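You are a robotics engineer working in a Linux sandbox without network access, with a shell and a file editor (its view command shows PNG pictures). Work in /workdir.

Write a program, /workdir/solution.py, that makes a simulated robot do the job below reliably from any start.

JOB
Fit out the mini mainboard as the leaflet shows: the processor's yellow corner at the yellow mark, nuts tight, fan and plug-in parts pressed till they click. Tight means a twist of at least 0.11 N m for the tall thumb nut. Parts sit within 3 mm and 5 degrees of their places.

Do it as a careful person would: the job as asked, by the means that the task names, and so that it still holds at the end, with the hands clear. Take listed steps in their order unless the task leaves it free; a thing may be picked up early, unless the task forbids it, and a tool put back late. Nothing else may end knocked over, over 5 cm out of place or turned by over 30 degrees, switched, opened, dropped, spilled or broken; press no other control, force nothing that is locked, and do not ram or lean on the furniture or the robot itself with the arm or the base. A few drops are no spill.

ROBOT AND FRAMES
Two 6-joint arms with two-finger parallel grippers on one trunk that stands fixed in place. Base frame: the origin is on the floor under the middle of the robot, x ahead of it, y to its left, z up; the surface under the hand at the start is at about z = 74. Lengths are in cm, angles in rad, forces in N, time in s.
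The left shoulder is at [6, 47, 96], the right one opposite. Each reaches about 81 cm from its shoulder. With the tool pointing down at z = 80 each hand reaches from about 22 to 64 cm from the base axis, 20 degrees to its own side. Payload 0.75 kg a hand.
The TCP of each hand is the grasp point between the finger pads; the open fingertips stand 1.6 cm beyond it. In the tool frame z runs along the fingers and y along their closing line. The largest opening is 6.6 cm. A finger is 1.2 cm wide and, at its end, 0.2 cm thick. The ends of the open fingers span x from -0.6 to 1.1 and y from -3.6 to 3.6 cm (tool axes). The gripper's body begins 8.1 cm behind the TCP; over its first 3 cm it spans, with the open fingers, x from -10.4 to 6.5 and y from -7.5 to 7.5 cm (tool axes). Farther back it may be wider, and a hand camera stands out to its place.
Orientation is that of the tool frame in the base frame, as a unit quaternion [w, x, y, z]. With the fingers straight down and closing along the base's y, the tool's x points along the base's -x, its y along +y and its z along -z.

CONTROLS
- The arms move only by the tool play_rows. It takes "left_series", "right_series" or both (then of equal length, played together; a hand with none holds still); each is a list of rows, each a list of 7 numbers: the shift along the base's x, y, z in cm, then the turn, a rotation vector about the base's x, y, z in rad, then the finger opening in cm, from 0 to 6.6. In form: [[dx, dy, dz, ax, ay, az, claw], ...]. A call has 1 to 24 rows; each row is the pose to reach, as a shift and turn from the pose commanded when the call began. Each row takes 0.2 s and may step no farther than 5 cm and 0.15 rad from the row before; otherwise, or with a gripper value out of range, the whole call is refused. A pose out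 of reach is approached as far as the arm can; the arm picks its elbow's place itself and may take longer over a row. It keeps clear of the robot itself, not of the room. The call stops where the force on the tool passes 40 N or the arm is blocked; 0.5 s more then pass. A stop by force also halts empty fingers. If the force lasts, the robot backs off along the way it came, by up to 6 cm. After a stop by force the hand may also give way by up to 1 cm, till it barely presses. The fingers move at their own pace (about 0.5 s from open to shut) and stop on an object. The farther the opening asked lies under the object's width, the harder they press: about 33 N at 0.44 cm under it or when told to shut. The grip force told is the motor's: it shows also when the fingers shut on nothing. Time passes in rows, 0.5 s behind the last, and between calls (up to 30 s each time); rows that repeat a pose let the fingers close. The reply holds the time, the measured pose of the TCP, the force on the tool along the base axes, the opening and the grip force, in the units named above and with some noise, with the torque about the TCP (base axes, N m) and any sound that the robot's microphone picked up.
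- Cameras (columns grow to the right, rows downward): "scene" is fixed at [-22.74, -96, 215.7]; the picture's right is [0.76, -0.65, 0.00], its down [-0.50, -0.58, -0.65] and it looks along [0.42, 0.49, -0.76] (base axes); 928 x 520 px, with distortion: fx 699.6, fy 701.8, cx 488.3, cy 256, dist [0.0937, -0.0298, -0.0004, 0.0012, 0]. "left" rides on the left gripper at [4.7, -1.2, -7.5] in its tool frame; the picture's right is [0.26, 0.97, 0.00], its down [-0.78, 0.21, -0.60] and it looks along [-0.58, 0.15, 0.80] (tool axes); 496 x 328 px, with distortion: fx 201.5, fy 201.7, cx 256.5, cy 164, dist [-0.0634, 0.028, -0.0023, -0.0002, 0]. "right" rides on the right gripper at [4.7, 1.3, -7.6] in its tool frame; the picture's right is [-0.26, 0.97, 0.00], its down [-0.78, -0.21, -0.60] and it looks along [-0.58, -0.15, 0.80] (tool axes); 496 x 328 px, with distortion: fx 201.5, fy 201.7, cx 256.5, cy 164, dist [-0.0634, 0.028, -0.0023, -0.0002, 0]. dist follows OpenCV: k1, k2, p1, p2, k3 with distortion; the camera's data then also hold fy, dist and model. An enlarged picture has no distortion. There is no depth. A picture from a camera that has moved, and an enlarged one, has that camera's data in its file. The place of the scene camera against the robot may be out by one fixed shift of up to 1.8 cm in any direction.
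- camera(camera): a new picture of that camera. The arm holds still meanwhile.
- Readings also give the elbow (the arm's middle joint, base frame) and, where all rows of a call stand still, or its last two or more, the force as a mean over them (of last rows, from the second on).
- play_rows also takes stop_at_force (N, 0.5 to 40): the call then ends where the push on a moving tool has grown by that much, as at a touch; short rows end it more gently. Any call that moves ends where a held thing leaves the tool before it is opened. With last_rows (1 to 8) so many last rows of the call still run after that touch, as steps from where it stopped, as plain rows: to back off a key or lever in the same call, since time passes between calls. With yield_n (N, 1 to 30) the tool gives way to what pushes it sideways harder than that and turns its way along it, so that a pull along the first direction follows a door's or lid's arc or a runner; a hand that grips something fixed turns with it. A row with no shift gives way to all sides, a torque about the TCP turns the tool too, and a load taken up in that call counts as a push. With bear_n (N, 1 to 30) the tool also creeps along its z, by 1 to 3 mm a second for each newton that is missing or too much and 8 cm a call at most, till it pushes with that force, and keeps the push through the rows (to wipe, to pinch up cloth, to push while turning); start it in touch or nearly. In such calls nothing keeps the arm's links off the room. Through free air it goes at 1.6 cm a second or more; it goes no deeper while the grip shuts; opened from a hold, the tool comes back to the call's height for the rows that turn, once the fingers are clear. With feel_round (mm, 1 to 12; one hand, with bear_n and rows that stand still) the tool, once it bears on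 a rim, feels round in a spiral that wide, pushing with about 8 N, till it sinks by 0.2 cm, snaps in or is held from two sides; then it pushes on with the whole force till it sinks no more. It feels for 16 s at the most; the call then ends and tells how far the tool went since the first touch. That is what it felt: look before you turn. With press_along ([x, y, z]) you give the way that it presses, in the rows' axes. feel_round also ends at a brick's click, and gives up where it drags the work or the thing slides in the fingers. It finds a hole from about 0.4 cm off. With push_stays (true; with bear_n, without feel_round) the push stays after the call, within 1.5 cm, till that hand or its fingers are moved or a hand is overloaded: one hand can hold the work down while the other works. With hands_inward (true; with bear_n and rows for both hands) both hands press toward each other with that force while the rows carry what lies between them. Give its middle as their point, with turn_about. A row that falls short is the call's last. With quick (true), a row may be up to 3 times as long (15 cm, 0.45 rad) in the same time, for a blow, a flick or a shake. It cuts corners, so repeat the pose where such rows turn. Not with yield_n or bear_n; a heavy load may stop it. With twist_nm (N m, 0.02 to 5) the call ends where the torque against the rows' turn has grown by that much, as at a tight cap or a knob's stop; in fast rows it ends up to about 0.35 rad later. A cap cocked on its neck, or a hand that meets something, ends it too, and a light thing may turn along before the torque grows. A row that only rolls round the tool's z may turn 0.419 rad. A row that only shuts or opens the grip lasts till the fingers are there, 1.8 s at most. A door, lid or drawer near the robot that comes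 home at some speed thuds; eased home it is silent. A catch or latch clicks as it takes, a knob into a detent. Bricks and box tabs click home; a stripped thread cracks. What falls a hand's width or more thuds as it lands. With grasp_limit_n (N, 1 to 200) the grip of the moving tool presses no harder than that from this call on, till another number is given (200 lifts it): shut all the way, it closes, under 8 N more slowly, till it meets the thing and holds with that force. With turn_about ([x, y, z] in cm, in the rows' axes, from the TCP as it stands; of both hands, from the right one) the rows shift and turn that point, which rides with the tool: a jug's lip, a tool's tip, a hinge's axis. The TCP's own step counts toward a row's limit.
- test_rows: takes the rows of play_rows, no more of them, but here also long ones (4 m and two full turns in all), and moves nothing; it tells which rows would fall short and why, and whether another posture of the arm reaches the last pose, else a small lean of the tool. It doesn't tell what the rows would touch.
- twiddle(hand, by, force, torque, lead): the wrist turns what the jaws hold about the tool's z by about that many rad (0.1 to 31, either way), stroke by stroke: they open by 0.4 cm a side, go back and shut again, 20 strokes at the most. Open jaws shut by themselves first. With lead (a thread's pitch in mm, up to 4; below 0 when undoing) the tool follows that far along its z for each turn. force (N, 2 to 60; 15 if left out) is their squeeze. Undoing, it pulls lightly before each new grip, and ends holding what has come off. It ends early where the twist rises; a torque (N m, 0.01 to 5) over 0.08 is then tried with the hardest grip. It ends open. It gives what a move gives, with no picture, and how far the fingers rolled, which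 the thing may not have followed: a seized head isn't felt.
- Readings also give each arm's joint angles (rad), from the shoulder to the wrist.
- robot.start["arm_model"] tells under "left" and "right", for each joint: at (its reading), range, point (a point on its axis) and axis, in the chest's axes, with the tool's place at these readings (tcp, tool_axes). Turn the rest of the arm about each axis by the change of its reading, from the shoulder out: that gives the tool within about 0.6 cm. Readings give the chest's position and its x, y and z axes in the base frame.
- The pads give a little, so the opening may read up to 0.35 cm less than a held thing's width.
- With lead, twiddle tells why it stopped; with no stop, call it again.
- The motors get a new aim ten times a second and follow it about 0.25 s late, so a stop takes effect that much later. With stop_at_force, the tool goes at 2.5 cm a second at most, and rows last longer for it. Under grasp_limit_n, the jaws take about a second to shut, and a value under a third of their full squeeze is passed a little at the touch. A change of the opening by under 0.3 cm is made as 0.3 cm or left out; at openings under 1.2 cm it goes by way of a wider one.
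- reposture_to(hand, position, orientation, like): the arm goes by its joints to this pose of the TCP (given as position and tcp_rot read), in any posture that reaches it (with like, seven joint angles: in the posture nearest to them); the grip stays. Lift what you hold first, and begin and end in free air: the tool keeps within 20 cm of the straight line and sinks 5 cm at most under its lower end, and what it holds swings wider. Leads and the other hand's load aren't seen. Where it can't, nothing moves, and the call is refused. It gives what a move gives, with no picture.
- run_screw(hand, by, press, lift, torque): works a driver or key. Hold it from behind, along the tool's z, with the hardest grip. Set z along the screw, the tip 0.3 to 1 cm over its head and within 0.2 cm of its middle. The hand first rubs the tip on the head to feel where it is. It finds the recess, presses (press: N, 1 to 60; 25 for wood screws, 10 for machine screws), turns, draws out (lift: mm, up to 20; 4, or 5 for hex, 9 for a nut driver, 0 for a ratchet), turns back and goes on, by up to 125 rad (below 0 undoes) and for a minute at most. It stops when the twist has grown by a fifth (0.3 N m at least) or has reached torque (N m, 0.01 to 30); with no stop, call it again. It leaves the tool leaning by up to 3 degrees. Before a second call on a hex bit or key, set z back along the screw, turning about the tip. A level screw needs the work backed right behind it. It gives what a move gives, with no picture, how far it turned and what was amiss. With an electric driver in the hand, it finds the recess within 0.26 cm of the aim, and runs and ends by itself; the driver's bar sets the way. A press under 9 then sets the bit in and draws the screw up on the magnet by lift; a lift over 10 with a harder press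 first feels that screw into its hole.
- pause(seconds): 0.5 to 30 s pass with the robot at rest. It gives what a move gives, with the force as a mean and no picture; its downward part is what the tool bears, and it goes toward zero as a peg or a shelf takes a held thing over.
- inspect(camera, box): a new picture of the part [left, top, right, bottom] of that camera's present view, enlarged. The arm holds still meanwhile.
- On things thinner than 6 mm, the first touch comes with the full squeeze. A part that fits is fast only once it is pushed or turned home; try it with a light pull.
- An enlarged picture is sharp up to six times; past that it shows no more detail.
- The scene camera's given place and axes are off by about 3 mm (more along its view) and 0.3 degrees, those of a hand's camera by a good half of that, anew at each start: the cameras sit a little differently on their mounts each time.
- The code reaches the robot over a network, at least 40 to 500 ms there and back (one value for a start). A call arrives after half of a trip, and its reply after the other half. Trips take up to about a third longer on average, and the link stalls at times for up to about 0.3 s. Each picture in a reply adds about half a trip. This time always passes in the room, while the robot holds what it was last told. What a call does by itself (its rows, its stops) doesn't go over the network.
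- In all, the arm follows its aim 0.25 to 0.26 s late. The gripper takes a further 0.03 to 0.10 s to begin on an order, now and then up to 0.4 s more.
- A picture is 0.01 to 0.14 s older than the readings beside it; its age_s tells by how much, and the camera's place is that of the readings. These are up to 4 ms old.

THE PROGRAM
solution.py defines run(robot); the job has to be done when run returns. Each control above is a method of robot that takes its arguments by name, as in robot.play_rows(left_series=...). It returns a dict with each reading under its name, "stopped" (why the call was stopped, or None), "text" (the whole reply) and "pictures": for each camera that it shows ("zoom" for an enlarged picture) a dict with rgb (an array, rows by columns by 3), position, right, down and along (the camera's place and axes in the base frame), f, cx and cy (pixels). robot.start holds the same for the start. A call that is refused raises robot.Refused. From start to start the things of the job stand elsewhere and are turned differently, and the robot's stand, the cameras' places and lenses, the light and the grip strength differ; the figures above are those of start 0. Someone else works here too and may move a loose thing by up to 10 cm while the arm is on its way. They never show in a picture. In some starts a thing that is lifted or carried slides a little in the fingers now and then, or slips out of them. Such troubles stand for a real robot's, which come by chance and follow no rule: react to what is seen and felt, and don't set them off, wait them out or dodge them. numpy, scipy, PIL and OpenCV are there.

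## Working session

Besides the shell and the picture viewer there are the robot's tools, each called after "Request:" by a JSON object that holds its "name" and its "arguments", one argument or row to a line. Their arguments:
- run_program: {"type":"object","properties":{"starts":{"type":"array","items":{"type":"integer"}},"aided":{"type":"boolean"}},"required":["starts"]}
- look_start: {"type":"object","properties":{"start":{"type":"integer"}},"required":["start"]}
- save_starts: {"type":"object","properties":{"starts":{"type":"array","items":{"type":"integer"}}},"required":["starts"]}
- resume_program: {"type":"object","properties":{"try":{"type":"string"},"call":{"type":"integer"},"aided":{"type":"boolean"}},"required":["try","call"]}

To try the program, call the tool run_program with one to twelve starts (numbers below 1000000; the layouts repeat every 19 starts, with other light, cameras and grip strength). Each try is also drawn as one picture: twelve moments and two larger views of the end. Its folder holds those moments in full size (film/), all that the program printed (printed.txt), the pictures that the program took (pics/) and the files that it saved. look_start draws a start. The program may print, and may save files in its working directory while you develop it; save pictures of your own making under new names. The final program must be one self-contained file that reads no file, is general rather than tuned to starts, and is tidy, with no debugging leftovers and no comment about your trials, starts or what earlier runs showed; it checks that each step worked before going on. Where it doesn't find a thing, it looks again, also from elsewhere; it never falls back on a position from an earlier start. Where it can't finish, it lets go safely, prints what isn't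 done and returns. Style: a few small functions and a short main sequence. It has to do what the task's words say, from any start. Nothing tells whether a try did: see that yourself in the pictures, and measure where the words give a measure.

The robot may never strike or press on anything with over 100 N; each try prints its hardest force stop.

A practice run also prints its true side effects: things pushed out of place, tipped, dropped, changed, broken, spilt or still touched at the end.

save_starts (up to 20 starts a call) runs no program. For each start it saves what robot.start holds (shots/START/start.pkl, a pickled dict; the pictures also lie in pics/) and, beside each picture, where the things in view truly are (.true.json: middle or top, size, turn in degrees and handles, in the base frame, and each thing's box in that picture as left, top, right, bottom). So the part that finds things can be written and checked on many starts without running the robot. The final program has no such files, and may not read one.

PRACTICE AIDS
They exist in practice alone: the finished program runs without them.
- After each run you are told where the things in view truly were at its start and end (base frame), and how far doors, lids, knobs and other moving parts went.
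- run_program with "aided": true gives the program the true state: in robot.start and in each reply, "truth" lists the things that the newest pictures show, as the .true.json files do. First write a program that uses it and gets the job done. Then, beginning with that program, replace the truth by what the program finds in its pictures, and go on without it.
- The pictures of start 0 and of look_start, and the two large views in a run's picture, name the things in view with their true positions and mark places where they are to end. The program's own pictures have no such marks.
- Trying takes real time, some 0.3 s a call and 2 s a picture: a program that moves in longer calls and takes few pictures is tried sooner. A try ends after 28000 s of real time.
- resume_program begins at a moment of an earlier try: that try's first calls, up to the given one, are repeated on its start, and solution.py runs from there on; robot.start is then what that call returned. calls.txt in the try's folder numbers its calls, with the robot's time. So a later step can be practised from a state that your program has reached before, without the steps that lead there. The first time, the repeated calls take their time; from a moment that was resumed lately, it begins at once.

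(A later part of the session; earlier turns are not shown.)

```bash
cd /workdir; cat src/6_calibrate.py src/7_world.py src/8_plan.py
```

```text
OUTLOOKS = [(20, .15), (27, .2), (33, .28), (38, .42), (42, .6)]  # x, lean
BOARD_VIEWS = [(0, .2, 27), (.7, .1, 24), (-.7, .1, 24), (-.5, .3, 20), (.4, .3, 20), (0, 0, 19), (1.3, -.1, 21),
               (-1.3, -.1, 21)]  # turn, lean, distance


def outlook(hand, number, aside=(0, 0, 0)):
    x, lean = OUTLOOKS[number]
    return upright(np.add([x, 30 * hand.sign, 108], aside), 0, lean) @ pose(turn=Z * .26 * hand.sign)


def aimed(hand, target, turn, lean, distance):
    """A tool pose, well over the bench and within reach, from which the camera sees the target beyond the fingers."""
    yaw = hand.bearing(target)
    eye = upright((0, 0, 0), yaw + turn, lean) @ hand.mount
    T = upright(target - unit(eye[:3, 2] - .3 * eye[:3, 1]) * distance - eye[:3, 3], yaw + turn, lean)
    T[2, 3] = max(T[2, 3], TABLE + 10)
    while hand.joints(T)[1] > 1.05:
        T = shifted(T, -spin(Z, yaw) @ X)
    return T


def bench_grey(view, white):
    pixels = view.rgb.reshape(-1, 3) * white
    grey = (np.ptp(pixels, axis=1) < .22 * pixels.max(1)) & (pixels.max(1) > 80) & (pixels.max(1) < 215)
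    return np.median(pixels[grey], 0)


def fit_mount(hand):
    """Finds the camera's true place on the gripper from the fingers, at three openings. Tells whether it did."""
    views, sky = [], ([box(0, 0, 900, 900, 30, 31, (1, 1, 1), (1, 1, 1))], np.eye(4))
    for opening in (1.5, 4, OPEN):
        hand.grip(opening)
        view = hand.look(apply(hand.pose, np.array([[0, y, z] for y in (-4.2, 4.2) for z in (-2.5, 2.5)])))
        view.T, view.covers, view.shape = hand.given_mount, [], finger_shape(hand.width)
        views.append(view)
    T, share = fit(None, np.eye(4), np.array([.2, .2, .2, .004, .004, .004]), views, [sky], rounds=4)
    hand.mount = inv(T) @ hand.given_mount
    return share > .6


def greenest(view):
    area = grid(np.arange(26, 60, CELL), np.arange(-28, 28, CELL), [TABLE + 1.4])[:, :, 0]
    backdrop = Backdrop(view, [BENCH])
    backdrop.seek([box(0, 0, 1, 1, 0, 1, GREEN)], glare=0)
    heat = cv2.GaussianBlur(np.maximum(vote([backdrop], area), 0), (0, 0), 5 / CELL, borderType=cv2.BORDER_CONSTANT)
    return area.reshape(-1, 3)[heat.argmax()]


def board_in(view, tool, parts=()):
    """Tries the board, with the parts on it, in every turn at the greenest place of a view, and then about the best try."""
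    def attempt(T):
        doubt = np.hstack([spread_about(T, tool, .8, .03), np.diag([1., 1., 0, 0, 0, .12])[:, [0, 1, 5]]])
        return fit([*BOARD, *parts], T, doubt, [view], [(BENCH[0], pose(Z * (TABLE - 6)))], 5)

    centre, tries = levelled(pose(greenest(view)), TABLE), []
    for again in range(4):
        tries += [attempt(shifted(centre, CHANCE.normal(size=3) * (2, 2, 1) * bool(again)) @ turn) for turn in turns(16)]
        for _ in range(2):
            T = best(tries)[0]
            tries += [attempt(T @ move) for move in (*turns(4), *map(pose, around(0, 2)))]
        if best(tries)[1] > .7:
            break
    return best(tries)


def locate_board(hand, parts=()):
    """Looks for the board from afar and then from near by."""
    for number in (1, 2, 0):
        hand.swing(outlook(hand, number))
        centre = greenest(hand.snap())
        hand.swing(aimed(hand, centre, *BOARD_VIEWS[0]))
        T, share = board_in(hand.look(around(centre, 17)), hand.pose, parts)
        if share > .55:
            return T
    raise Setback("the board wasn't found")


def fit_offsets(hands, sightings, board):
    """Finds the joint offsets of the arms and the board's pose that explain all sightings of the board."""
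    def place(x):
        return nudged(levelled(board, TABLE), np.r_[x[0], x[1], 0, 0, 0, x[2]])

    def misfit(x):
        rows = [x[:3] / (5, 5, .2), x[3:] / .04]
        for hand, q, seen in sightings:
            tool = forward(hand.side, q + x[3:].reshape(-1, 6)[hands.index(hand)])
            rows.append(offset(tool, place(x) @ inv(seen)) / (.06, .06, .06, .004, .004, .004))
        return np.concatenate(rows)

    x = least_squares(misfit, np.zeros(3 + 6 * len(hands)), loss='soft_l1', f_scale=3).x
    for hand, offsets in zip(hands, x[3:].reshape(-1, 6)):
        hand.offsets = offsets
    return place(x)


def calibrate(hands):
    """Learns the cameras' colours and mounts, and the arms' offsets from views of the board. Gives the board's pose."""
    for hand in hands:
        hand.swing(hand.home)
    sightings = []
    for hand in hands:
        for number in (1, 2, 3):
            hand.swing(outlook(hand, number))
            hand.white = bench_grey(hand.snap((.3, 0), .4), hand.white)
            if fit_mount(hand):
                break
        board = locate_board(hand)
        for count, place in enumerate(BOARD_VIEWS):
            if count:
                hand.swing(aimed(hand, board[:3, 3] + Z, *place))
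            view = hand.look(corners(BOARD[:1], board))
            T, share = fit(BOARD, board, spread_about(board, hand.pose, *((.9, .05), (.4, .02))[count > 2]), [view], [BENCH], 6)
            sightings += [(hand, hand.q, inv(hand.pose) @ T)] * int(share > .55)
            board = fit_offsets(hands, sightings, board)
        hand.swing(hand.home)
        if sum(seer is hand for seer, *_ in sightings) < 5:
            raise Setback(f"the {hand.side} arm couldn't be calibrated")
    return board
TILES = [((0, 0), 1), ((0, 0), .4), ((.3, 0), .4), ((.6, 0), .4)]


class Thing:
    """A part or a rack. `T` is its pose on the bench, or in the tool while it is held, or on the board once it is there."""

    def __init__(self, kind, T):
        self.kind, self.solids, self.T = kind, SHAPES[kind], T
        self.width, self.hold, self.origin, self.fast = 0, None, None, False


class World:
    """What is known about the bench."""

    def __init__(self, robot):
        self.hands = [Hand(robot, side) for side in SHOULDERS]
        self.board = self.watched = self.table = pose()  # `watched` is the board as the idle hand sees it
        self.fixed, self.loose, self.mounted, self.due, self.failed_grasps = [], [], [], [], []
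        self.board_lost, self.thing_lost, self.last_seen, self.setbacks = False, True, {}, 0

    def lose(self, thing, place):
        self.thing_lost, self.last_seen[thing.kind] = True, place

    def other(self, hand):
        return self.hands[hand is self.hands[0]]

    def on_board(self, T):
        return np.abs(apply(inv(self.board), T[:3, 3])[:2]).max() < 9

    def parts(self, board, but=None):
        return [(thing.solids, board @ thing.T) for thing in self.mounted if thing is not but]

    def scene(self, but=None):
        return [*self.fixed, (BOARD, self.board), *self.parts(self.board, but),
                *((thing.solids, thing.T) for thing in self.loose if thing is not but)]


def register(world, seer, views, board, shift=0., slide=0.):
    """The board's pose as views from one place show it, if the camera may be off by `shift` and the board by `slide`."""
    doubt = np.hstack([spread_about(board, seer.pose, shift, shift / 25), slide * np.diag([1, 1, 0, 0, 0, .08])[:, [0, 1, 5]]])
    return fit(BOARD, board, doubt[:, doubt.any(0)], views, [(BENCH[0], board), *world.parts(board)], 4 + (shift > .3))


def overlook(world, hand, aside):
    """Views of one hand's half of the bench. Those that show the board are set right by it."""
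    views = []
    hand.grip(1.2)
    for number in range(len(OUTLOOKS)):
        travel(world, hand, outlook(hand, number, aside))
        new = [hand.snap(*tile) for tile in TILES]
        board, share = register(world, hand, new, levelled(world.board, TABLE), .4, .2)
        for view in new if share > .6 else ():
            right = levelled(world.board, TABLE) @ inv(board)
            view.T, view.covers = right @ view.T, [(solids, right @ T) for solids, T in view.covers]
        views += new
    travel(world, hand, hand.home)
    return views


def furnish(world, views):
    """Finds the bench's edges and the leaflet on its stand."""
    world.table = find_table(views[::len(TILES)])
    leaflet = world.table @ pose(X * 30.2)
    for doubt, some in (((1.5, 2.5, 0, 0, 0, .03), views[::len(TILES)]), ((.5, .5, 0, 0, 0, .01), views)):
        leaflet, _ = fit(SHAPES['leaflet'], leaflet, np.array(doubt), some, [BENCH], 5)
    world.fixed = [([box(TABLE_DEPTH / 2, 0, TABLE_DEPTH / 2 - 1.2, TABLE_HALF - 1.2, -2, -.3, (1, 1, 1))], world.table),
                   ([box(TABLE_DEPTH + 3, 0, 3, 90, 0, 80)], world.table), (hidden(SHAPES['leaflet'], .4), leaflet)]


def take_stock(world, views):
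    """Finds the racks and all parts that aren't mounted yet; first those that still lie where they were, then the rest."""
    before, world.loose = world.loose, []
    backdrops = [Backdrop(view, world.scene()) for view in views]
    area = apply(world.table, grid(np.arange(0, TABLE_DEPTH, CELL), np.arange(-TABLE_HALF, TABLE_HALF, CELL), [0])[:, :, 0])
    kinds = [step.kind for step in world.due if step not in world.mounted] + ['memory rack', 'peg rack', 'stand']

    def note(kind, T):
        world.loose.append(Thing(kind, T))
        for backdrop in backdrops:
            backdrop.add([(SHAPES[kind], T)])

    for thing in before:
        T, share = refined(views, thing.kind, thing.T, world.scene())
        if share > .7 and thing.kind in kinds:
            kinds.remove(thing.kind)
            note(thing.kind, T)
    for kind in sorted(kinds, key=list(LIES).index):
        hints = [thing.T for thing in before if thing.kind == kind]
        hints += [thing.T @ hint for thing in world.loose for hint in HINTS.get((thing.kind, kind), ())]
        T, share = find(backdrops, kind, area, world.scene(), hints, kind in world.last_seen)
        if share < .7 and kind in world.last_seen:
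            T, share = best([(T, share), find(backdrops, kind, vicinity(world.last_seen[kind]), world.scene())])
        if share > .38 and (share > .6 or not world.on_board(T)):
            note(kind, T)


def survey(world):
    aside = CHANCE.uniform(-2, 2, 3) * bool(world.fixed)
    views = [view for hand in world.hands for view in overlook(world, hand, aside)]
    if not world.fixed:
        furnish(world, views)
    take_stock(world, views)
    world.thing_lost = False
Hold = namedtuple('Hold', 'frame width half_across half_high leans cost rough', defaults=(0, False))
Part = namedtuple('Part', 'fold holds rim inside free rest clicks')
LEANS, ALL_ROUND = np.linspace(-.96, .96, 13), np.linspace(-np.pi, np.pi, 40, endpoint=False)


def hold(yaw, width, low, high, half_across=9., leans=LEANS, along=0):
    """A band on two opposite faces of a part within which the fingertips may lie."""
    frame = pose(turn=Z * yaw) @ pose((along, 0, (low + high) / 2))
    return Hold(frame, width, half_across, (high - low) / 2, leans, .15 * abs(along))


def square_holds(width, low, high):
    return [hold(0, width, low, high), hold(np.pi / 2, width, low, high)]


DRIVE_HOLDS = [*(hold(0, 2.2, .55, 1.2, along=along) for along in (0, 2)),  # the skew holds reach farther
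               *(Hold(pose((along, 0, .8), X * .26), 2.38, 9, .3, LEANS, 1, True) for along in (-2, 0, 2))]
NUT_HOLDS = [hold(0, 1.97, 1.95, 3.45, .7, ALL_ROUND), Hold(pose(Z * 1.65, X * np.pi / 2), 3.3, .55, .5, [0]),
             *(Hold(pose(Z * 2.6, X * skew), 2.3, .7, .75, np.pi / 2 + LEANS[[1, 2, 3, -4, -3, -2]], .5, True) for skew in (-.42, .42))]
MEMORY_HOLDS = [hold(np.pi / 2, .68, 1.9, 3.2, along=along)._replace(rough=along > 1) for along in (0, 1, 2.5, 4)]
PARTS = {  # heights over the seat: a miss lands at `rim`, a hit gets below `inside`, is let go at `free` and stays below `rest`
    'processor': Part(1, square_holds(3.16, .28, .58), .19, .1, 0, .04, False),
    'heat sink': Part(2, square_holds(2.6, .55, 1.69), .25, .19, 0, .17, True),
    'drive': Part(2, DRIVE_HOLDS, .25, .19, 0, .17, True),
    'radio': Part(2, [hold(0, 2.8, .35, .6), hold(np.pi / 2, 1.6, .35, .6)], .25, .19, 0, .17, True),
    'spacer': Part(24, [hold(0, 1.23, .3, 1.2, .55, ALL_ROUND)], 2.6, 2.3, 1.5, .1, False),
    'cooler': Part(2, square_holds(5.48, 1.7, 2.79), 1.4, 1.1, .2, .1, False),
    'nut': Part(24, NUT_HOLDS, 1.24, 1.05, .65, .8, False),
    'fan': Part(4, [hold(0, 5, .45, 1.2)], .23, .18, 0, .17, True),
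    'memory': Part(2, MEMORY_HOLDS, .51, .3, 0, .17, False)}
CUBE = [pose(turn=turn) for turn in Rotation.create_group('O').as_matrix()]
PLAY = .9  # how much wider than a part the fingers open
NUT_OPENING, PITCH = 3.1, .07


def grasp(hold, lean, flip=0):
    """The tool's pose in a part's frame, with the fingertips as deep in the hold as they may go."""
    c, s = abs(np.cos(lean)) + 1e-9, abs(np.sin(lean)) + 1e-9
    depth = min((hold.half_across - c / 2) / s, (hold.half_high - s / 2) / c)
    return hold.frame @ upright((0, 0, 0), 0, lean) @ pose(Z * (depth - TIP), Z * flip) @ inv(FINGERS)


def box_holds(solids, T, aside):
    """Rough holds on the upright faces of a part, however it lies. A long one is taken so far `aside` of its middle."""
    core, holds = solids[:16], []
    for turn in sorted(CUBE, key=lambda turn: -(T @ turn)[2, 2])[:4]:
        length, width, height = np.ptp(corners(core, inv(turn)), axis=0)
        band, along = min(height - .1, 1.4), min(length / 2 - 1.4, aside) * (length > 6)
        frame = pose(middle(core)) @ turn @ pose((along, 0, (height - band) / 2))
        holds += [Hold(frame, width, 9, band / 2, LEANS, 0, True)] * bool(width < 5.6)
    return holds


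def grasps_in(holds):
    return [(np.array([grasp(hold, lean, flip) for lean in hold.leans for flip in (0, np.pi)]), hold) for hold in holds]


def listed(grasps):
    """The tool poses of all grasps in one array, and the hold of each."""
    return np.concatenate([poses for poses, _ in grasps]), [hold for poses, hold in grasps for _ in poses]


def gripper_points(opening):
    """Points on the gripper in the tool frame, each with the number of the margin that it should keep."""
    depths = TIP - np.array([0, .4, .9, 1.5, 2.2, 3, 4, 5.1, 6, 6.8])
    half, inner, outer = (np.interp(-depths, -FINGER_LEVELS[:, 0], FINGER_LEVELS[:, k]) for k in (1, 2, 3))
    fingers = [np.c_[u * half, side * (y + opening / 2), depths]
               for u in np.linspace(-1, 1, 5) for y in (inner, outer) for side in (-1, 1)]
    body = [grid(*(np.linspace(a, b, int((b - a) / 2.6) + 2) for a, b in zip(*solid.corners[[0, -1]]))).reshape(-1, 3)
            for solid in GRIPPER]
    points = np.vstack([apply(FINGERS, np.vstack(fingers)), *body])
    return points, 1 + (points[:, 2] < -1) + (points[:, 2] < -5.5)


def strain(hand, poses):
    """How awkward each tool pose is for the arm; infinite where it is out of reach."""
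    q = np.array([hand.joints(shifted(poses, Z * up)) for up in (0, 5)])
    within = ((q > (-2.5, -1.5, .33, -2.4, .25, -2.9)) & (q < (2.5, 1.215, 2.9, 2.4, 2.05, 2.9))).all((0, 2))
    stretch = np.interp(q[0, :, 1] + max(hand.offsets[1], 0), (.8, 1.05, 1.25), (0, .12, 1))
    stretch += np.interp(q[0, :, 1], (1.16, 1.215), (0, 2)) + np.interp(q[..., 2].min(0), (.33, .38, .6, .9), (2.5, 1, .3, 0))
    cost = np.where(within, stretch + .05 * q[0, :, 3] ** 2 + .01 * q[0, :, 5] ** 2, np.inf)
    near, outer = within & (poses[:, 0, 3] < 42), corners([*GRIPPER, *finger_shape(3)[2:]])
    for T in poses[near], forward(hand.side, q[0, near]):
        points = outer @ T[:, :3, :3].transpose(0, 2, 1) + T[:, None, :3, 3]
        cost[near] += np.maximum(np.minimum(PLATFORM_EDGE - points[..., 0], PLATFORM_TOP - points[..., 2]).max(1) + .5, 0)
    return cost


def crowding(relief, poses, opening):
    """How near the gripper comes to things in each tool pose; infinite where it would be well within them."""
    points, margins = gripper_points(opening)
    within, near = relief.depth(poses, points, 0), relief.depth(poses, points, margins)
    return np.where(within < 1, np.clip(near, 0, 1) + 8 * np.maximum(within, 0), np.inf)


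def intrusion(hand, T, opening):
    """How much too near the other gripper comes to this hand's, if it has pose T in this one's frame."""
    points, margins = gripper_points(opening)
    gaps = [(apply(T, points) @ solid.planes[:, :3].T + solid.planes[:, 3]).max(1) for solid in finger_shape(hand.width) + GRIPPER]
    return max((Relief.MARGINS[margins] + .5 - np.min(gaps, 0)).max(), 0)


def tilt(poses):
    return np.arccos(np.clip(-poses[..., 2, 2], -1, 1))


def costs(hands, relief, poses, opening, care, skew=.4):
    """The cost of each tool pose for each hand. `care` weighs a leaning tool; `skew` limits the slope of its closing line."""
    total = np.full((len(hands), len(poses)), np.inf)
    some = np.flatnonzero((tilt(poses) < 1) & (np.abs(poses[:, 2, 1]) < skew))
    total[:, some] = [strain(hand, poses[some]) for hand in hands]
    some = np.flatnonzero(np.isfinite(total).any(0))
    total[:, some] += care[some] * tilt(poses[some]) ** 2 + 4 * poses[some, 2, 1] ** 2 + crowding(relief, poses[some], opening)
    return total


def free_places(world, relief, step):
    """Poses on clear spots of the bench in which a part can be put down to be taken anew."""
    solids, fold = step.solids, PARTS[step.kind].fold
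    rests = np.array([*turns(24 // fold, fold) @ resting(solids), *turns(12)[:12 * (fold > 4)] @ resting(solids, SIDE)])
    radius = np.linalg.norm(corners(solids, rests[-1])[:, :2], axis=1).max()
    spots = apply(world.table, grid(np.arange(radius + 2, 32, 1.5), np.arange(-42, 42, 1.5), [0]).reshape(-1, 3))
    places = np.array([shifted(rests, spot) for spot in spots])
    clear = relief.depth(places.reshape(-1, 4, 4), cloud(solids, .4), 3).reshape(len(spots), -1) < 1.45
    remoteness = np.linalg.norm((spots - [33, 0, TABLE]) * (1.5, 1, 0), axis=1) - 12 * clear.mean(1) + 999 * ~clear.any(1)
    chosen = []
    for _ in range(10):
        nearest = remoteness.argmin()
        chosen += list(places[nearest, clear[nearest]])
        remoteness[np.linalg.norm(spots - spots[nearest], axis=1) < 6] = np.inf
    return chosen


class Route:
    """The cheapest way to bring a part to its seat: by one grasp, or by several with stops between them.

    A rough hold leads to a stop only. Stops are on the bench, but memory, which would fall over there, stops in its slot."""

    def __init__(self, world, step):
        part = PARTS[step.kind]
        self.world, self.round = world, part.fold > 4
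        self.relief, self.twins, self.grasps = Relief(world.scene()), turns(part.fold), grasps_in(part.holds)
        seat = shifted(levelled(world.board, TABLE) @ step.T, Z * part.free)
        stops, toll = ([seat], 1.7) if step.kind == 'memory' else (free_places(world, self.relief, step), .7)
        self.places = np.array([seat, *stops])
        self.is_seat = np.arange(len(self.places)) == 0
        cost = self.rate(self.relief, self.places, self.grasps, self.is_seat).min(2)
        self.after_place = np.where(self.is_seat, 0, np.inf)
        for _ in range(4):
            self.after_grasp = (cost + self.after_place[:, None]).min(1)
            self.after_place[1:] = (cost + self.after_grasp[:, None]).min((0, 2))[1:] + toll

    def rate(self, relief, places, grasps, is_seat):
        """Costs by hand, place, twin of the part's pose there, and grasp."""
        rated, skew = [], .4 if self.round else .75
        for poses, hold in grasps:
            tools = places[:, None, None] @ self.twins[:, None] @ poses
            seated = np.repeat(is_seat, tools[0].size // 16)
            cost = costs(self.world.hands, relief, tools.reshape(-1, 4, 4), hold.width + PLAY, 1 + seated, skew) + hold.cost
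            cost[:, seated & hold.rough] = np.inf
            rated.append(cost.reshape(-1, *tools.shape[:3]))
        return np.concatenate(rated, -1)

    def whim(self, shape):
        """Extra costs that make the choice a different one after each setback."""
        return np.random.default_rng(self.world.setbacks).uniform(0, .15 * self.world.setbacks, shape)

    def onward(self, grasps):
        """By hand and grasp, the cost of the rest of the way."""
        return (self.rate(self.relief, self.places, grasps, self.is_seat).min(2) + self.after_place[:, None]).min(1)

    def take(self, thing, inertia=1):
        """The cost, the hand, the tool's pose in the part's frame and the hold of the best grasp on a loose part."""
        relief = Relief(self.world.scene(thing), min(TABLE, corners(thing.solids, thing.T)[:, 2].min()))
        grasps, onward = self.grasps, self.after_grasp
        if thing.T[2, 2] < .7 and not self.round:
            grasps = grasps_in(box_holds(thing.solids, thing.T, 3.5))
            onward = np.minimum(self.onward(grasps), 4 + np.minimum(onward.min(1)[::-1, None], 5))
        poses, holds = listed(grasps)
        tools = self.twins[:, None] @ poses
        cost = self.rate(relief, thing.T[None], grasps, [False])[:, 0] + onward[:, None]
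        cost += [.1 * inertia * np.minimum(angle(hand.pose, thing.T @ tools) * 8, 2) for hand in self.world.hands]
        cost += self.whim(cost.shape[::2])[:, None] + sum(.5 * (angle(T, thing.T @ tools) < .45) for T in self.world.failed_grasps)
        hand, twin, number = np.unravel_index(cost.argmin(), cost.shape)
        return cost.min(), self.world.hands[hand], tools[twin, number], holds[number]

    def put(self, hand, anew):
        """Whether the held part is to go to its seat now, and the pose in which it is best let go, if there is any."""
        cost = self.rate(self.relief, self.places, [(inv(hand.held.T)[None], hand.held.hold)], self.is_seat)
        cost = cost[self.world.hands.index(hand), ..., 0] + self.after_place[:, None]
        cost[1:] += self.whim((len(cost) - 1, 1)) - 9 * anew
        if np.isinf(cost.min()):
            return False, None
        place, twin = np.unravel_index(cost.argmin(), cost.shape)
        return np.allclose(self.places[place], self.places[0]), self.places[place] @ self.twins[twin]

    def meeting(self, giver):
        """For a part that changes hands in the air: the giver's pose, the taker's pose in its frame, and the taker's hold."""
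        taker, thing = self.world.other(giver), giver.held
        grasps = self.grasps if thing.kind == 'memory' else grasps_in(box_holds(thing.solids, np.eye(4), 0))
        poses, holds = listed(grasps)
        tools = (thing.T @ self.twins[:, None] @ poses).reshape(-1, 4, 4)
        holds, cost = holds * len(self.twins), np.tile(self.onward(grasps)[self.world.hands.index(taker)], len(self.twins))
        cost = np.minimum(cost, 9) + [10 * intrusion(giver, tool, hold.width + 2 * PLAY) for tool, hold in zip(tools, holds)]
        few = np.argsort(cost)[:30]
        gives = np.array([pose(apply(self.world.table, (9, 0, 20)), R) for R in Rotation.random(3000, CHANCE).as_matrix()])
        cost = cost[few] + self.in_the_air(giver, gives)[:, None]
        possible = np.isfinite(cost)
        cost[possible] += self.in_the_air(taker, (gives[:, None] @ tools[few])[possible])
        if np.isinf(cost.min()):
            raise Setback(f"the {thing.kind} can't change hands")
        give, take = np.unravel_index(cost.argmin(), cost.shape)
        return gives[give], tools[few[take]], holds[few[take]]

    def in_the_air(self, hand, poses):
        """The cost of each pose for meeting the other hand. The wrist has to stay high, also where the hand draws back."""
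        cost = np.where((poses[:, 1, 2] * hand.sign < -.4) & (poses[:, 2, 2] < .3), 3 * strain(hand, poses), np.inf)
        some = np.isfinite(cost)
        cost[some] += 5 * crowding(self.relief, shifted(poses[some] @ pose(-Z * 7), -Z * 3), OPEN)
        return cost


def best_press(world, step):
    """The hand and the tool's pose, in the part's frame, with which the shut fingers press on the middle of its top."""
    tools, top = [], corners(step.solids)[:, 2].max()
    for yaw in np.arange(8) * np.pi / 4:
        for lean in LEANS[1:-1]:
            T = upright((0, 0, 0), yaw, lean)
            tools.append(shifted(T, Z * top - apply(T, np.array([.5 * np.sign(round(lean, 2)), 0, TIP]))) @ inv(FINGERS))
    poses = world.board @ step.T @ np.array(tools)
    cost = costs(world.hands, Relief(world.scene(step)), poses, 0, np.full(len(poses), 2))
    cost += [.1 * angle(hand.pose, poses) for hand in world.hands]
    hand, number = np.unravel_index(cost.argmin(), cost.shape)
    if np.isinf(cost.min()):
        raise Setback(f"the {step.kind} can't be pressed")
    return world.hands[hand], tools[number]


def best_stroke(world, step):
    """The hand and the row of tool poses, in the nut's frame, that turn it farthest with the least lean."""
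    relief, tries = Relief(world.scene(step)), []
    for lean in np.linspace(-.8, .8, 17):
        tools = turns(48)[::-1] @ grasp(hold(0, 0, 2.55, 3.3), lean)
        poses = world.board @ step.T @ tools
        for hand, cost in zip(world.hands, costs(world.hands, relief, poses, NUT_OPENING, np.zeros(len(poses)))):
            q = hand.joints(poses)
            smooth = (cost < .9) & (np.roll(cost, -1) < .9) & (np.abs(np.roll(q, -1, 0) - q).max(1) < .35)
            lengths = [np.argmin([*np.roll(smooth, -first), False]) for first in range(len(poses))]
            row = (np.argmax(lengths) + np.arange(max(lengths) + 1)) % len(poses)
            if len(row) > 4:
                tries.append(((hand, tools[row]), min(len(row), 23) / 22 - abs(lean) - .05 * (lean < 0) - .6 * cost[row].mean()))
    if not tries:
        raise Setback("the nut can't be turned")
    return best(tries)[0]
```

```bash
cd /workdir; cat src/9_moves.py src/9c_main.py
```

```text
def between(hand, A, B, step):
    """Joint angles, one set a row, that lead from one tool pose to another."""
    start, end = hand.joints(A), hand.joints(B)
    rows = max(np.linalg.norm(A[:3, 3] - B[:3, 3]) / step, np.abs(end - start).max() / .135, angle(A, B) / .135)
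    return list(np.linspace(start, end, int(rows) + 2)[1:])


def travel(world, hand, T):
    """Moves to a pose: straight up, across where the gripper and its load clear everything, and straight down."""
    points, relief, start = gripper_points(hand.opening)[0], Relief(world.scene()), hand.true(hand.wanted)
    if hand.held:
        points = np.vstack([points, apply(hand.held.T, cloud(hand.held.solids))])
    ways = []
    for extra, vias in (0, []), (3, []), (7, []), (3, [hand.home]), (10, [hand.home]):
        up, down = (shifted(end, Z * (np.clip(relief.depth(end[None], points, 3)[0] + 1.2, 0, 12) + extra)) for end in (start, T))
        across = [q for A, B in zip([up, *vias], [*vias, down]) for q in between(hand, A, B, 3.5)]
        ways.append((max(relief.depth(hand.true(np.array(across)), points, 3).max(), -.5), up, across, down))
    _, up, across, down = min(ways, key=lambda way: way[0])
    hand.trim = np.zeros(6)
    hand.play([*between(hand, start, up, 1.8), hand.joints(up), *across, hand.joints(down), *between(hand, down, T, 1.5)])


def park(world, hand):
    if np.linalg.norm(hand.pose[:3, 3] - hand.home[:3, 3]) > 3:
        travel(world, hand, hand.home)


def sight(world, seer, hand, points):
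    """A view of the points from either hand, that knows what the working hand and its load hide."""
    view = seer.look(points)
    if seer is not hand:
        view.covers += [(finger_shape(hand.width, .1, None), hand.pose), (GRIPPER, hand.pose)]
    if hand.held:
        view.covers += [(hidden(hand.held.solids, .15), hand.pose @ hand.held.T)]
    return view


def watch(world, hand, board, shift):
    """Finds the board in a view from the idle hand. Gives the view."""
    watcher = world.other(hand)
    view = sight(world, watcher, hand, corners(BOARD[:1], board))
    world.watched, share = register(world, watcher, [view], board, shift, .3)
    if share < .48:
        world.board_lost = True
        raise Setback("the board isn't where it was")
    return view


def follow_board(world, hand):
    """Follows the board, which slides when it is worked on, with the idle hand's camera. Gives the view."""
    before = world.watched
    view = watch(world, hand, before, 0)
    world.board = world.board @ inv(before) @ world.watched
    return view


def approach(world, hand, T):
    """Brings one hand to a pose over the board and the other to where it can watch, and finds the board with both."""
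    watcher = world.other(hand)
    if np.linalg.norm(hand.pose[:3, 3] - T[:3, 3]) > 12:
        park(world, watcher)
    travel(world, hand, T)
    post = aimed(watcher, T[:3, 3] * (1, 1, 0) + Z * (TABLE + 2), 0, .6, 38)
    if np.linalg.norm(watcher.pose[:3, 3] - post[:3, 3]) > 3:
        travel(world, watcher, post)
    watch(world, hand, levelled(world.board, TABLE), .4)
    board, share = register(world, hand, [sight(world, hand, hand, corners(BOARD[:1], world.watched))], world.watched, .25)
    world.board = board if share > .5 else world.watched


def yellowness(views, T):
    """How yellow the views are where the processor's yellow corner would be."""
    spot = apply(T, np.array([[-1., -1, .58], [-1.2, -.7, .58], [-.7, -1.2, .58]]))
    seen = [view.colours(view.project(spot)[None])[0][view.sharpness(spot) > 0] for view in views]
    red, green, blue = np.log(np.vstack(seen + [np.ones((1, 3))]) + .05).mean(0)
    return (red + green) / 2 - blue


def quartered(kind, T, views, scene):
    """Fits a loose part in close views, and settles the quarter turns that its outline leaves open."""
    count = {'processor': 4, 'heat sink': 2, 'cooler': 2}.get(kind, 1)
    tries = [fit_loose(kind, T @ turn, .2, views, scene) for turn in turns(4)[:count]]
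    return max(tries, key=lambda t: t[1] + 3 * (kind == 'processor' and yellowness(views, t[0])))


def identify(world, thing, T, views):
    """Fits a loose part. A blank underside fits an upright part too, so it has to fit much better to be believed."""
    found, centre = quartered(thing.kind, T, views, world.scene(thing)), middle(thing.solids)
    if T[2, 2] > -.7 or thing.kind == 'nut':
        return found
    righted = quartered(thing.kind, T @ pose(centre, DOWN) @ pose(-centre), views, world.scene(thing))
    return righted if righted[1] > .57 * found[1] else found


def review(world, hand, thing):
    """Looks at a loose part and its neighbours from close by, and corrects their poses. Gives the closest view."""
    centre = middle(thing.solids, thing.T)
    views = [hand.look(around(centre, 11))]
    board, share = register(world, hand, views, levelled(world.board, TABLE), .4, .2)
    world.board = board if share > .6 else world.board
    for other in world.loose:
        if other is not thing and np.linalg.norm(corners(other.solids, other.T) - centre, axis=1).min() < 8:
            T, share = fit_loose(other.kind, other.T, .3, views, world.scene(other))
            other.T = T if share > .6 else other.T
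    T, share = fit_about(thing.solids, thing.T, doubt_of(thing.kind, thing.T, .5, .4), views, world.scene(thing), around(0, 1))
    tries = [(None, 0)]
    for searched in (False, True):
        if share > .45:
            views[1:] = [hand.look(corners(hidden(thing.solids, .6), T))]
            T, share = identify(world, thing, T, views)
            tries.append(((T, views[1]), share))
        if searched or share > .75:
            break
        T, share = find([Backdrop(view, world.scene(thing)) for view in views], thing.kind, vicinity(centre), world.scene(thing))
    if best(tries)[1] < .5:
        world.lose(thing, centre)
        raise Setback(f"the {thing.kind} isn't where it was seen")
    thing.T, view = best(tries)[0]
    return view


def hover(world, step):
    """Brings a hand over the handiest part for a step, and plans the grasp on what it sees from there."""
    route, things = Route(world, step), [thing for thing in world.loose if thing.kind == step.kind]
    if not things:
        world.lose(step, world.last_seen.get(step.kind, world.board[:3, 3]))
        raise Setback(f'no {step.kind} was found')
    thing = min(things, key=lambda thing: route.take(thing)[0] - 5 * world.on_board(thing.T))
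    looked = None
    for inertia in 1, 1, 2, 5, 12, 30:
        cost, hand, tool, thing.hold = route.take(thing, inertia)
        T = thing.T @ tool
        if np.isinf(cost):
            break
        if looked is hand and angle(T, hand.pose) < .3 and np.linalg.norm(T[:3, 3] - hand.pose[:3, 3]) < 9:
            return hand, thing, tool, view
        park(world, world.other(hand))
        travel(world, hand, shifted(T, 3.5 * Z - 3.5 * T[:3, 2]))
        hand.grip(thing.hold.width + 3)
        looked, view = hand, review(world, hand, thing)
    raise Setback(f'no way was found to take the {step.kind}')


def straddle(hand, T, depth):
    """Lowers the open fingers to pose T, `depth` below a part's top. The first bit tells gently whether they land on it."""
    if depth > .7:
        hand.go(shifted(T, Z * (depth - .55)), .5)
    if (hand.pose - T)[2, 3] > depth - .2 > .5 or np.abs(hand.settle(T, .09)).max() > .4:
        raise Setback("the fingers didn't get down")


def clamped(thing):
    """The held part's pose in the tool, corrected so that the gripped faces lie flat against the fingers."""
    normals = (thing.T @ turns(PARTS[thing.kind].fold) @ thing.hold.frame)[:, :3, 1]
    normal = max([*normals, *-normals], key=lambda normal: normal[1])
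    T = pose(Z * TIP, np.cross(normal, Y)) @ shifted(thing.T, -Z * TIP)
    return shifted(T, -Y * middle(thing.solids, T)[1])


def fetch(world, step):
    """Takes a part for a step, and lifts it."""
    hand, thing, tool, view = hover(world, step)
    width, relief = thing.hold.width, Relief(world.scene(thing))
    opening = min(width + PLAY + np.array([0, .4, .8]), key=lambda wide: crowding(relief, (thing.T @ tool)[None], wide) - wide / 20)
    hand.grip(opening)
    depth = corners(thing.solids, thing.T)[:, 2].max() - apply(thing.T @ tool @ FINGERS, Z * TIP)[2]
    hand.go(shifted(thing.T @ tool, Z * max(depth + 1.1, 4)))
    hand.settle(shifted(thing.T @ tool, Z * (depth + 1.1)), .2)
    views = [view, hand.look(corners(hidden(thing.solids, .4), thing.T))]
    T, _ = fit_loose(thing.kind, thing.T, .15, views, world.scene(thing))
    doubt = spread_about(T, pose(middle(thing.solids, T)), (.06, .06, .03), .004)
    T, share = fit(thing.solids, T, doubt, views[1:], world.scene(thing))
    if share < .3:
        raise Setback(f'the {thing.kind} has moved')
    thing.T = thing.origin = T
    world.failed_grasps.append(T @ tool)
    for higher in (0, .15):
        hand.grip(opening)
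        straddle(hand, shifted(T @ tool, Z * higher), 0 if higher else depth)
        hand.grip(0)
        if hand.width < width + .1:
            break
    if not -.38 - .3 * thing.hold.rough < hand.width - width < .1:
        raise Setback(f"the {thing.kind} wasn't gripped as planned")
    world.failed_grasps.clear()
    world.loose.remove(thing)
    hand.held, thing.T, thing.width = thing, inv(hand.pose) @ T, hand.width
    thing.T = clamped(thing)
    hand.go(shifted(hand.pose, Z * 4), .8)
    return hand


def fit_held(world, hand, views, carried=False):
    """Corrects the pose of the held part, which may tilt between the fingers, or slide far on its way. Tells if it was seen."""
    thing, along = hand.held, unit(np.cross(hand.pose[:3, 1], Z))
    T = hand.pose @ (thing.T if hand.opening else clamped(thing))
    reach = min(np.ptp(corners(thing.solids, T) @ along) / 2, 3.6)
    slides = [-.6 * Z, *(way * by * along for by in np.arange(.6, reach + .1, .6) for way in (-1, 1))]
    roll = .03 if hand.opening else .004 if thing.kind == 'memory' else .014
    doubt = spread_about(T, hand.pose @ pose(Z * 1.2), (.22, .05, .22), (roll, .07, roll))
    scene = [(BENCH[0], world.board), *world.scene()]
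    T, share = by_fins(thing.kind, *fit_about(thing.solids, T, doubt, views, scene, slides * carried), views, scene)
    if share > .33:
        thing.T = inv(hand.pose) @ T
    return share > .33


def let_go(hand, force=2):
    """Opens the fingers with no side load on them and draws them up. Gives the part, with its pose on the bench."""
    hand.push(-force * Z)
    thing, hand.held = hand.held, None
    thing.T = hand.pose @ thing.T
    hand.grip(thing.width + PLAY)
    hand.go(shifted(hand.pose, Z * 4), .8)
    return thing


def lay_down(world, hand, place):
    """Sets the held part down on a free spot of the bench."""
    park(world, world.other(hand))
    travel(world, hand, shifted(place @ inv(hand.held.T), Z * 2))
    if not hand.held.hold.rough:
        fit_held(world, hand, [hand.look(corners(hidden(hand.held.solids, .5), hand.pose @ hand.held.T))], True)
    T = place @ inv(hand.held.T)
    if np.abs(hand.settle(shifted(T, Z * 1), .15)).max() > .5:
        raise Setback(f"the {hand.held.kind} didn't get down to the bench")
    hand.go(shifted(T, Z * -.45), .2)
    world.loose.append(let_go(hand))


def hand_over(world, giver, route):
    """Passes the held part to the other hand, which takes it by its upper side."""
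    taker, thing = world.other(giver), giver.held
    T, tool, hold = route.meeting(giver)
    park(world, taker)
    travel(world, giver, T)
    taker.grip(hold.width + 2 * PLAY)
    T = giver.pose @ tool
    travel(world, taker, T @ pose(-Z * 7))
    taker.settle(T @ pose(-Z * 2), .15)
    taker.go(T, .5)
    taker.grip(0)
    if max(hold.width - .8, .4) < taker.width < hold.width + .5:
        thing.T, thing.hold, thing.width = inv(taker.pose) @ giver.pose @ thing.T, hold, taker.width
        giver.held, taker.held, thing.T = None, thing, clamped(thing)
    empty = taker if giver.held else giver
    empty.grip(empty.width + 2 * PLAY)
    empty.go(empty.pose @ pose(-Z * 7), 1)
    park(world, empty)
def steps(board):
    """The leaflet's steps: each part with its seat on the board. The studs farthest from the robot come first."""
    studs = sorted(STUDS, key=lambda stud: -apply(board, np.r_[stud, 0])[0])
    seats = [('processor', SOCKET, 1.5), ('heat sink', (2.6, -6.2), 1.5), ('drive', (-3.6, -6.2), 1.5),
             ('radio', (-7.2, 1.2), 1.6), *(('spacer', stud, 1.36) for stud in studs), ('cooler', SOCKET, 2.1),
             *(('nut', stud, 2.72) for stud in studs), ('fan', SOCKET, 4.89), *(('memory', (x, .8), 1.5) for x in SLOTS)]
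    return [Thing(kind, pose((*at, height))) for kind, at, height in seats]


def fit_part(world, step):
    """Brings a part to its seat, by way of stops on the bench if need be, and makes it fast."""
    for _ in range(6):
        if step in world.mounted:
            break
        hand = next((hand for hand in world.hands if hand.held), None)
        if world.thing_lost and not hand:
            survey(world)
        stale = bool(hand) and world.setbacks > 0
        hand = hand or fetch(world, step)
        route = Route(world, step)
        at_seat, place = route.put(hand, stale)
        if at_seat:
            seat = step.T @ min(turns(PARTS[step.kind].fold), key=lambda twin: angle(world.board @ step.T @ twin, place))
            (plug if step.kind == 'memory' else insert)(world, hand, step, seat)
        elif place is None:
            hand_over(world, hand, route)
        else:
            lay_down(world, hand, place)
    if step not in world.mounted:
        raise Setback(f"the {step.kind} didn't get to its seat")
    if step.kind == 'nut':
        tighten(world, step)
    elif PARTS[step.kind].clicks:
        click_in(world, step)


def withdraw(world):
    """Frees the fingers of all but a part that they carry. That is lifted, and an empty hand goes home."""
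    for hand in world.hands:
        hand.push(0 * Z)
        if hand.held and abs(hand.width - hand.held.width) > .3:
            world.lose(hand.held, hand.pose[:3, 3])
            hand.held = None
        if not hand.held:
            hand.grip(hand.width + PLAY)
    for hand in world.hands:
        if hand.held and not world.board_lost:
            hand.go(shifted(hand.pose, Z * 3), .8)
            hand.swing(shifted(hand.pose, Z * 2))
        else:
            park(world, hand)
            hand.swing(hand.home)


def persist(world, task, *arguments):
    """Tries a task again after each setback, from a clean state. Tells whether it got done."""
    for world.setbacks in range(8):
        try:
            if world.setbacks:
                withdraw(world)
            world.thing_lost |= world.setbacks % 3 == 2
            if world.board_lost:
                relocate(world)
            task(world, *arguments)
            return True
        except (Setback, world.hands[0].robot.Refused) as setback:
            print('Trying again, because', setback)
    return False


def relocate(world):
    """Finds the board anew with a free hand."""
    hand = next(hand for hand in world.hands if not hand.held)
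    parts = [Solid(apply(T, s.corners), s.colour, s.sides) for solids, T in world.parts(np.eye(4)) for s in solids]
    world.board, world.board_lost = locate_board(hand, parts), False
    hand.swing(hand.home)


def prepare(world):
    world.board = calibrate(world.hands)
    world.due = steps(world.board)


def finish(world):
    """Puts down whatever is still held, and takes the hands away."""
    for hand in world.hands:
        if hand.held:
            lay_down(world, hand, hand.held.origin)
        park(world, hand)


def run(robot):
    world = World(robot)
    if not persist(world, prepare):
        return print("Nothing is done: the board wasn't found.")
    while world.due and persist(world, fit_part, world.due[0]):
        world.due.pop(0)
    persist(world, finish)
    print('Not done: ' + ', '.join(step.kind for step in world.due) if world.due else 'The board is fitted out.')
```

```bash
cd /workdir; cat src/9b_seat.py; cat build.py
```

```text
def close_views(world, hand, solids, seat):
    """Close views of a part, held or on its seat, from both hands. They are set by the board, in the working hand's frame."""
    watcher, wide = world.other(hand), follow_board(world, hand)
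    frame = corners(hidden(solids, .4), world.board @ seat)
    if hand.held:
        frame = np.vstack([frame, corners(hidden(solids, .3), hand.pose @ hand.held.T)])
    own, side = sight(world, hand, hand, frame), sight(world, watcher, hand, apply(world.watched @ inv(world.board), frame))
    board, share = register(world, hand, [sight(world, hand, hand, corners(BOARD[:1], world.board)), own], world.board, .12)
    world.board = board if share > .45 else world.board
    side.T = world.board @ inv(register(world, watcher, [wide, side], world.watched, .12)[0]) @ side.T
    for view in (own, side) if hand.held else ():
        view.covers.pop()
    return [own, side]


def misplacement(solids, seat, T):
    """How far a part's foot stands aside of its seat, and how far above or below their places its corners are at most."""
    points = corners(solids)
    d = apply(inv(seat) @ T, points) - points
    return np.linalg.norm(d[points[:, 2] < .01, :2], axis=1).max(), np.abs(d[:, 2]).max()


def inspect(world, hand, step, height):
    """Measures how high a part stands over its seat. One that is off its seat counts as loose again."""
    views, seat = close_views(world, hand, step.solids, step.T), world.board @ step.T
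    T, share = fit(step.solids, shifted(seat, Z * height), np.array([.1, .1, .15, .03, .03, .02]), views,
                   [(BENCH[0], world.board), *world.scene(step)], 5)
    aside, lift = misplacement(step.solids, seat, T)
    wrong_way = step.kind == 'processor' and yellowness(views, T) < .1
    amiss = share < .3 or aside > .25 or lift > PARTS[step.kind].rest + .09 or wrong_way
    if (share > .5 and aside > .45 and step.kind != 'nut') if step.fast else amiss:
        world.mounted.remove(step)
        step.fast = False
        world.loose.append(Thing(step.kind, T))
        raise Setback(f"the {step.kind} doesn't sit on its seat")
    return (inv(seat) @ T)[2, 3]


def outward(hand, T):
    return spin(Z, hand.bearing(T[:3, 3] - WRIST * T[:3, 2])) @ X


def peck(hand, goal, part, short, toe=np.eye(4)):
    """Lines the held part's toe up over its goal, by the joints that swing it sideways, and dips it with the others.

    It comes down `short` of the goal, since the soft arm slides outward on what it meets. Gives the miss."""
    T, still = goal @ inv(hand.held.T), [0, 3, 5]
    goal, held, out = goal @ toe, hand.held.T @ toe, outward(hand, T)
    across, reach = np.cross(Z, out), min(np.abs(corners(hand.held.solids)[:, :2]).max(), 3) * (part.fold < 24)
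    start, end = (hand.joints(shifted(T, Z * (part.rim + up) - out * (short + up / 4.5))) for up in (.45, 0))
    start[still] = end[still]
    above, bias = hand.true(start), np.zeros(2)
    if np.abs(hand.settle(above, .15)).max() > .5:
        raise Setback(f"the {hand.held.kind} didn't get to its place over the seat")
    for again in range(8):
        end[still] = hand.q[still]
        landing = hand.true(end) @ held
        miss = np.array([across @ (landing - goal)[:3, 3], offset(goal, landing)[5]])
        if np.hypot(*miss * (1, reach)) < .035:
            break
        bias -= .4 * miss * bool(again)
        aim = goal @ pose(turn=Z * bias[1]) @ inv(goal) @ shifted(above, across * bias[0])
        hand.play([hand.joints(shifted(aim, (across + Z) * back)) for back in (.6, .6, .48, .36, .24, .12, 0)])
    start[still] = end[still] = hand.q[still]
    hand.play(list(np.linspace(start, end + (end - start) * (part.rim - part.inside + .2) / .45, 5)[1:]))
    return (hand.pose @ held - goal)[:3, 3]


def press(hand, forces, T):
    """Pushes straight down on the spot of pose T, harder and harder, till something clicks or gives way. Tells if it clicked."""
    hand.heard, height = False, hand.pose[2, 3]
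    for force in forces:
        if not hand.heard and hand.pose[2, 3] > height - .7:
            hand.push(-Z * force, shifted(T, Z * (hand.pose - T)[2, 3]))
    return hand.heard


def fingertips(hand):
    """Where the fingertips lie on the held part."""
    return apply(inv(hand.held.T) @ FINGERS, Z * TIP)


def tuck(hand, goal, short):
    """Sets one end of a memory module, its toe, into the slot and slides it up to the slot's end. Tells if it seems in.

    The toe is the end nearer to the grip, or else the far one, unless the arm is nearly stretched."""
    along, part, far = fingertips(hand)[1], PARTS['memory'], goal[:3, 1] @ outward(hand, goal @ inv(hand.held.T))
    way = np.sign(along if abs(along) > .5 else far * (hand.q[2] - .62))
    toe, slant = pose(Y * way * 6.65), pose(turn=-X * way * .055)
    miss = peck(hand, goal @ toe @ pose(-Y * way * .45) @ slant @ inv(toe), part, short, toe)
    if miss[2] > .1:
        hand.rub(-4.5 * goal[:3, 0] * np.sign(miss @ goal[:3, 0]))
    if ((hand.pose @ hand.held.T - goal) @ toe)[2, 3] > part.inside:
        return False
    hand.go(goal @ toe @ pose((0, way * .15, .1)) @ slant @ inv(hand.held.T @ toe), .12)
    hand.push(4 * way * goal[:3, 1] - 6 * Z)
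    hand.push(-7 * Z)
    return True


def held_off(world, hand, seat):
    """Looks how far the held part is aside of its seat and above it."""
    seen = fit_held(world, hand, close_views(world, hand, hand.held.solids, seat))
    return misplacement(hand.held.solids, world.board @ seat, hand.pose @ hand.held.T) if seen else (np.inf, np.inf)


def sunk_in(world, hand, seat, part):
    """Takes a part that seems to have entered farther in, and tells whether it truly is in."""
    if part.free:
        hand.wanted = hand.q
        hand.go(shifted(world.board @ seat @ inv(hand.held.T), Z * part.free), .3)
        miss = (hand.pose @ hand.held.T - world.board @ seat)[:3, 3]
        return miss[2] < (part.free + part.inside) / 2 and np.hypot(*miss[:2]) < .5
    hand.push(-Z * (10 if part.clicks else 5))
    hand.push(-Z * 3)
    aside, lift = held_off(world, hand, seat)
    return aside < .16 and lift < part.inside + .03


def line_up(world, hand, seat, height, carried):
    """Holds the part over its seat and measures how it lies in the fingers, once more if that has changed much."""
    for _ in range(3):
        before = hand.held.T
        hand.go(shifted(world.board @ seat @ inv(before), Z * height), 1)
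        seen = fit_held(world, hand, close_views(world, hand, hand.held.solids, seat), carried)
        if seen and np.linalg.norm((hand.held.T - before)[:3, 3]) < .5:
            return
        carried = True
    raise Setback(f"it isn't clear how the {hand.held.kind} lies in the fingers")


def tries_at(world, hand, step, seat, count, looks):
    """Brings the held part over its seat. Gives goals and shortfalls for pecks, spread ever wider, with a new look at times."""
    rim = PARTS[step.kind].rim
    approach(world, hand, shifted(world.board @ seat @ inv(hand.held.T), Z * (rim + 6)))
    for attempt in range(count):
        if attempt % looks == 0:
            line_up(world, hand, seat, rim + 1.1, attempt == 0)
        else:
            follow_board(world, hand)
        spread = CHANCE.normal(size=3) * np.minimum(attempt * np.array([.01, .01, .02]), .05)
        yield shifted(world.board @ seat, spread * (1, 1, 0)), .07 + spread[2]
    raise Setback(f"the {step.kind} didn't go in")


def insert(world, hand, step, seat):
    """Feels the held part into its seat and lets it go there."""
    part = PARTS[step.kind]
    for goal, short in tries_at(world, hand, step, seat, 12, 3):
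        hand.heard = False
        if peck(hand, goal, part, short)[2] < part.inside + .05 * (not part.free) and sunk_in(world, hand, seat, part):
            let_go(hand)
            world.mounted.append(step)
            step.fast = hand.heard
            return inspect(world, hand, step, part.rest / 2)


def stands(world, hand, seat):
    """Eases the grip on a memory module and tells whether it stands in its slot by itself. If not, it is gripped again."""
    thing = hand.held
    for opening in (0, 1.05):
        T = hand.pose @ thing.T
        hand.grip(opening)
        thing.T = inv(hand.pose) @ T
        aside, _ = held_off(world, hand, seat)
        miss = offset(world.board @ seat, hand.pose @ thing.T)
        if aside > .2 or miss[2] > .48 or abs(miss[4]) > .05:
            hand.grip(0)
            return False
    return True


def straightened(world, hand, seat):
    """Looks whether the module's toe is in the slot, and swings its heel over it. Gives the tool's pose for that, or None."""
    for _ in range(3):
        seen = fit_held(world, hand, close_views(world, hand, hand.held.solids, seat))
        miss = offset(world.board @ seat, hand.pose @ hand.held.T)
        toe, heel = sorted((miss[:3] + np.cross(miss[3:], Y * end) for end in (-6.65, 6.65)), key=lambda end: end[2])
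        if not seen or abs(toe[0]) > .22 or abs(toe[1]) > .3:
            break
        T = nudged(world.board @ seat, miss * (0, 1, 1, 1, 0, 0)) @ inv(hand.held.T)
        if toe[2] + abs(heel[0]) < .42:
            return T
        hand.push(-8 * Z, T)


def plug(world, hand, step, seat):
    """Presses a memory module into its slot till it clicks. One that is held too badly for that is left in it, to be taken anew."""
    for goal, short in tries_at(world, hand, step, seat, 8, 1):
        T = straightened(world, hand, seat) if tuck(hand, goal, short) else None
        if T is None:
            continue
        if press(hand, (12, 17, 21, 25), T):
            let_go(hand, 4)
            world.mounted.append(step)
            return inspect(world, hand, step, 0)
        hand.push(-5 * Z)
        _, along, depth = fingertips(hand)
        if (abs(along) > 1.5 or depth < 1.1) and stands(world, hand, seat):
            return world.loose.append(let_go(hand, 0))


def click_in(world, step):
    """Presses on a part with the fingertips till it clicks."""
    hand, tool = best_press(world, step)
    aside = CHANCE.normal(size=3) * np.ptp(corners(step.solids), axis=0) * (.05, .05, 0) * bool(world.setbacks)
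    approach(world, hand, shifted(world.board @ step.T @ tool, Z * 2.5))
    hand.grip(0)
    T = world.board @ step.T @ shifted(tool, aside)
    hand.settle(shifted(T, Z * (PARTS[step.kind].rest + .5)), .08)
    hand.heard = False
    hand.go(T, .25)
    clicked = hand.heard or press(hand, (10, 17, 22, 26, 30, 33), T)
    step.fast |= clicked
    hand.push(0 * Z)
    hand.go(shifted(T, Z * 3.5))
    hand.grip(4)
    if inspect(world, hand, step, 0) > (.2 if clicked else .1 if step.fast else .05):
        raise Setback(f"the {step.kind} didn't click")


def stroke(hand, poses, squeeze):
    """Grips the nut, turns it through the poses, lets go and turns back. Gives the twist at the end of the turn."""
    path, slack = list(hand.joints(poses)), .2 if squeeze == FULL_SQUEEZE else .3
    if np.linalg.norm(hand.pose[:3, 3] - poses[0, :3, 3]) > slack and np.abs(hand.settle(poses[0], slack * .65)).max() > .35:
        raise Setback("the fingers didn't get to the nut")
    hand.grip(0, squeeze)
    if hand.width < 1.6:
        raise Setback("the nut wasn't gripped")
    hand.play([*path[1:-1:2], path[-1]], quick=True)
    twist = abs(hand.reply[hand.side + '_torque'][2])
    hand.grip(NUT_OPENING)
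    hand.play([*path[-2:0:-2], path[0]], quick=True)
    return twist


def screw(world, hand, step, tools, height, turn, squeeze):
    """Turns a nut by so many rad, stroke by stroke. Gives the last twist and the nut's height as it is seen afterwards."""
    tools = tools[:17] if squeeze == FULL_SQUEEZE else tools
    sweep = (len(tools) - 1) * 2 * np.pi / 48
    hand.settle(shifted(world.board @ step.T @ tools[0], Z * (height + 1.4)), .15)
    for count in range(int(np.ceil(turn / sweep))):
        if count % (1 if squeeze == FULL_SQUEEZE else 4) == 0 < count:
            follow_board(world, hand)
        height = max(height - sweep * PITCH / 2 / np.pi, 0)
        twist = stroke(hand, shifted(world.board @ step.T @ tools, Z * height), squeeze)
        step.fast = True
    hand.go(shifted(world.board @ step.T @ tools[0], Z * 3))
    return twist, max(inspect(world, hand, step, height), 0)


def tighten(world, step):
    """Runs a nut down with a light grip, which can't drag the board. Then turns it with the hardest one till the fingers slide."""
    hand, tools = best_stroke(world, step)
    approach(world, hand, shifted(world.board @ step.T @ tools[0], Z * 3))
    hand.grip(NUT_OPENING)
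    height, squeeze, spare = max(inspect(world, hand, step, .3), 0), LIGHT_SQUEEZE, 0
    for _ in range(9):
        due, before = height / PITCH * 2 * np.pi, height
        if height < .07:
            squeeze = FULL_SQUEEZE
        turn = min(due + 4, 22)
        twist, height = screw(world, hand, step, tools, height, turn, squeeze)
        if squeeze == FULL_SQUEEZE:
            spare = max(spare + turn - due * (not spare), 0)
            if height < .12 and spare > (3 if twist > .125 else 11):
                return
        elif turn > due or before - height < .06:
            squeeze = FULL_SQUEEZE
    raise Setback("the nut didn't go down")
import sys,glob
parts=[open(f).read() for f in sorted(glob.glob('/workdir/src/[0-9]*.py'))]
core=''.join(p.rstrip('\n')+'\n\n\n' for p in parts).rstrip('\n')+'\n'
open('/workdir/core.py','w').write(core)
extra=''.join('\n\n'+open(f).read() for f in (['/workdir/devkit.py']+sys.argv[1:] if sys.argv[1:] else []))
open('/workdir/solution.py','w').write(core+extra)
```

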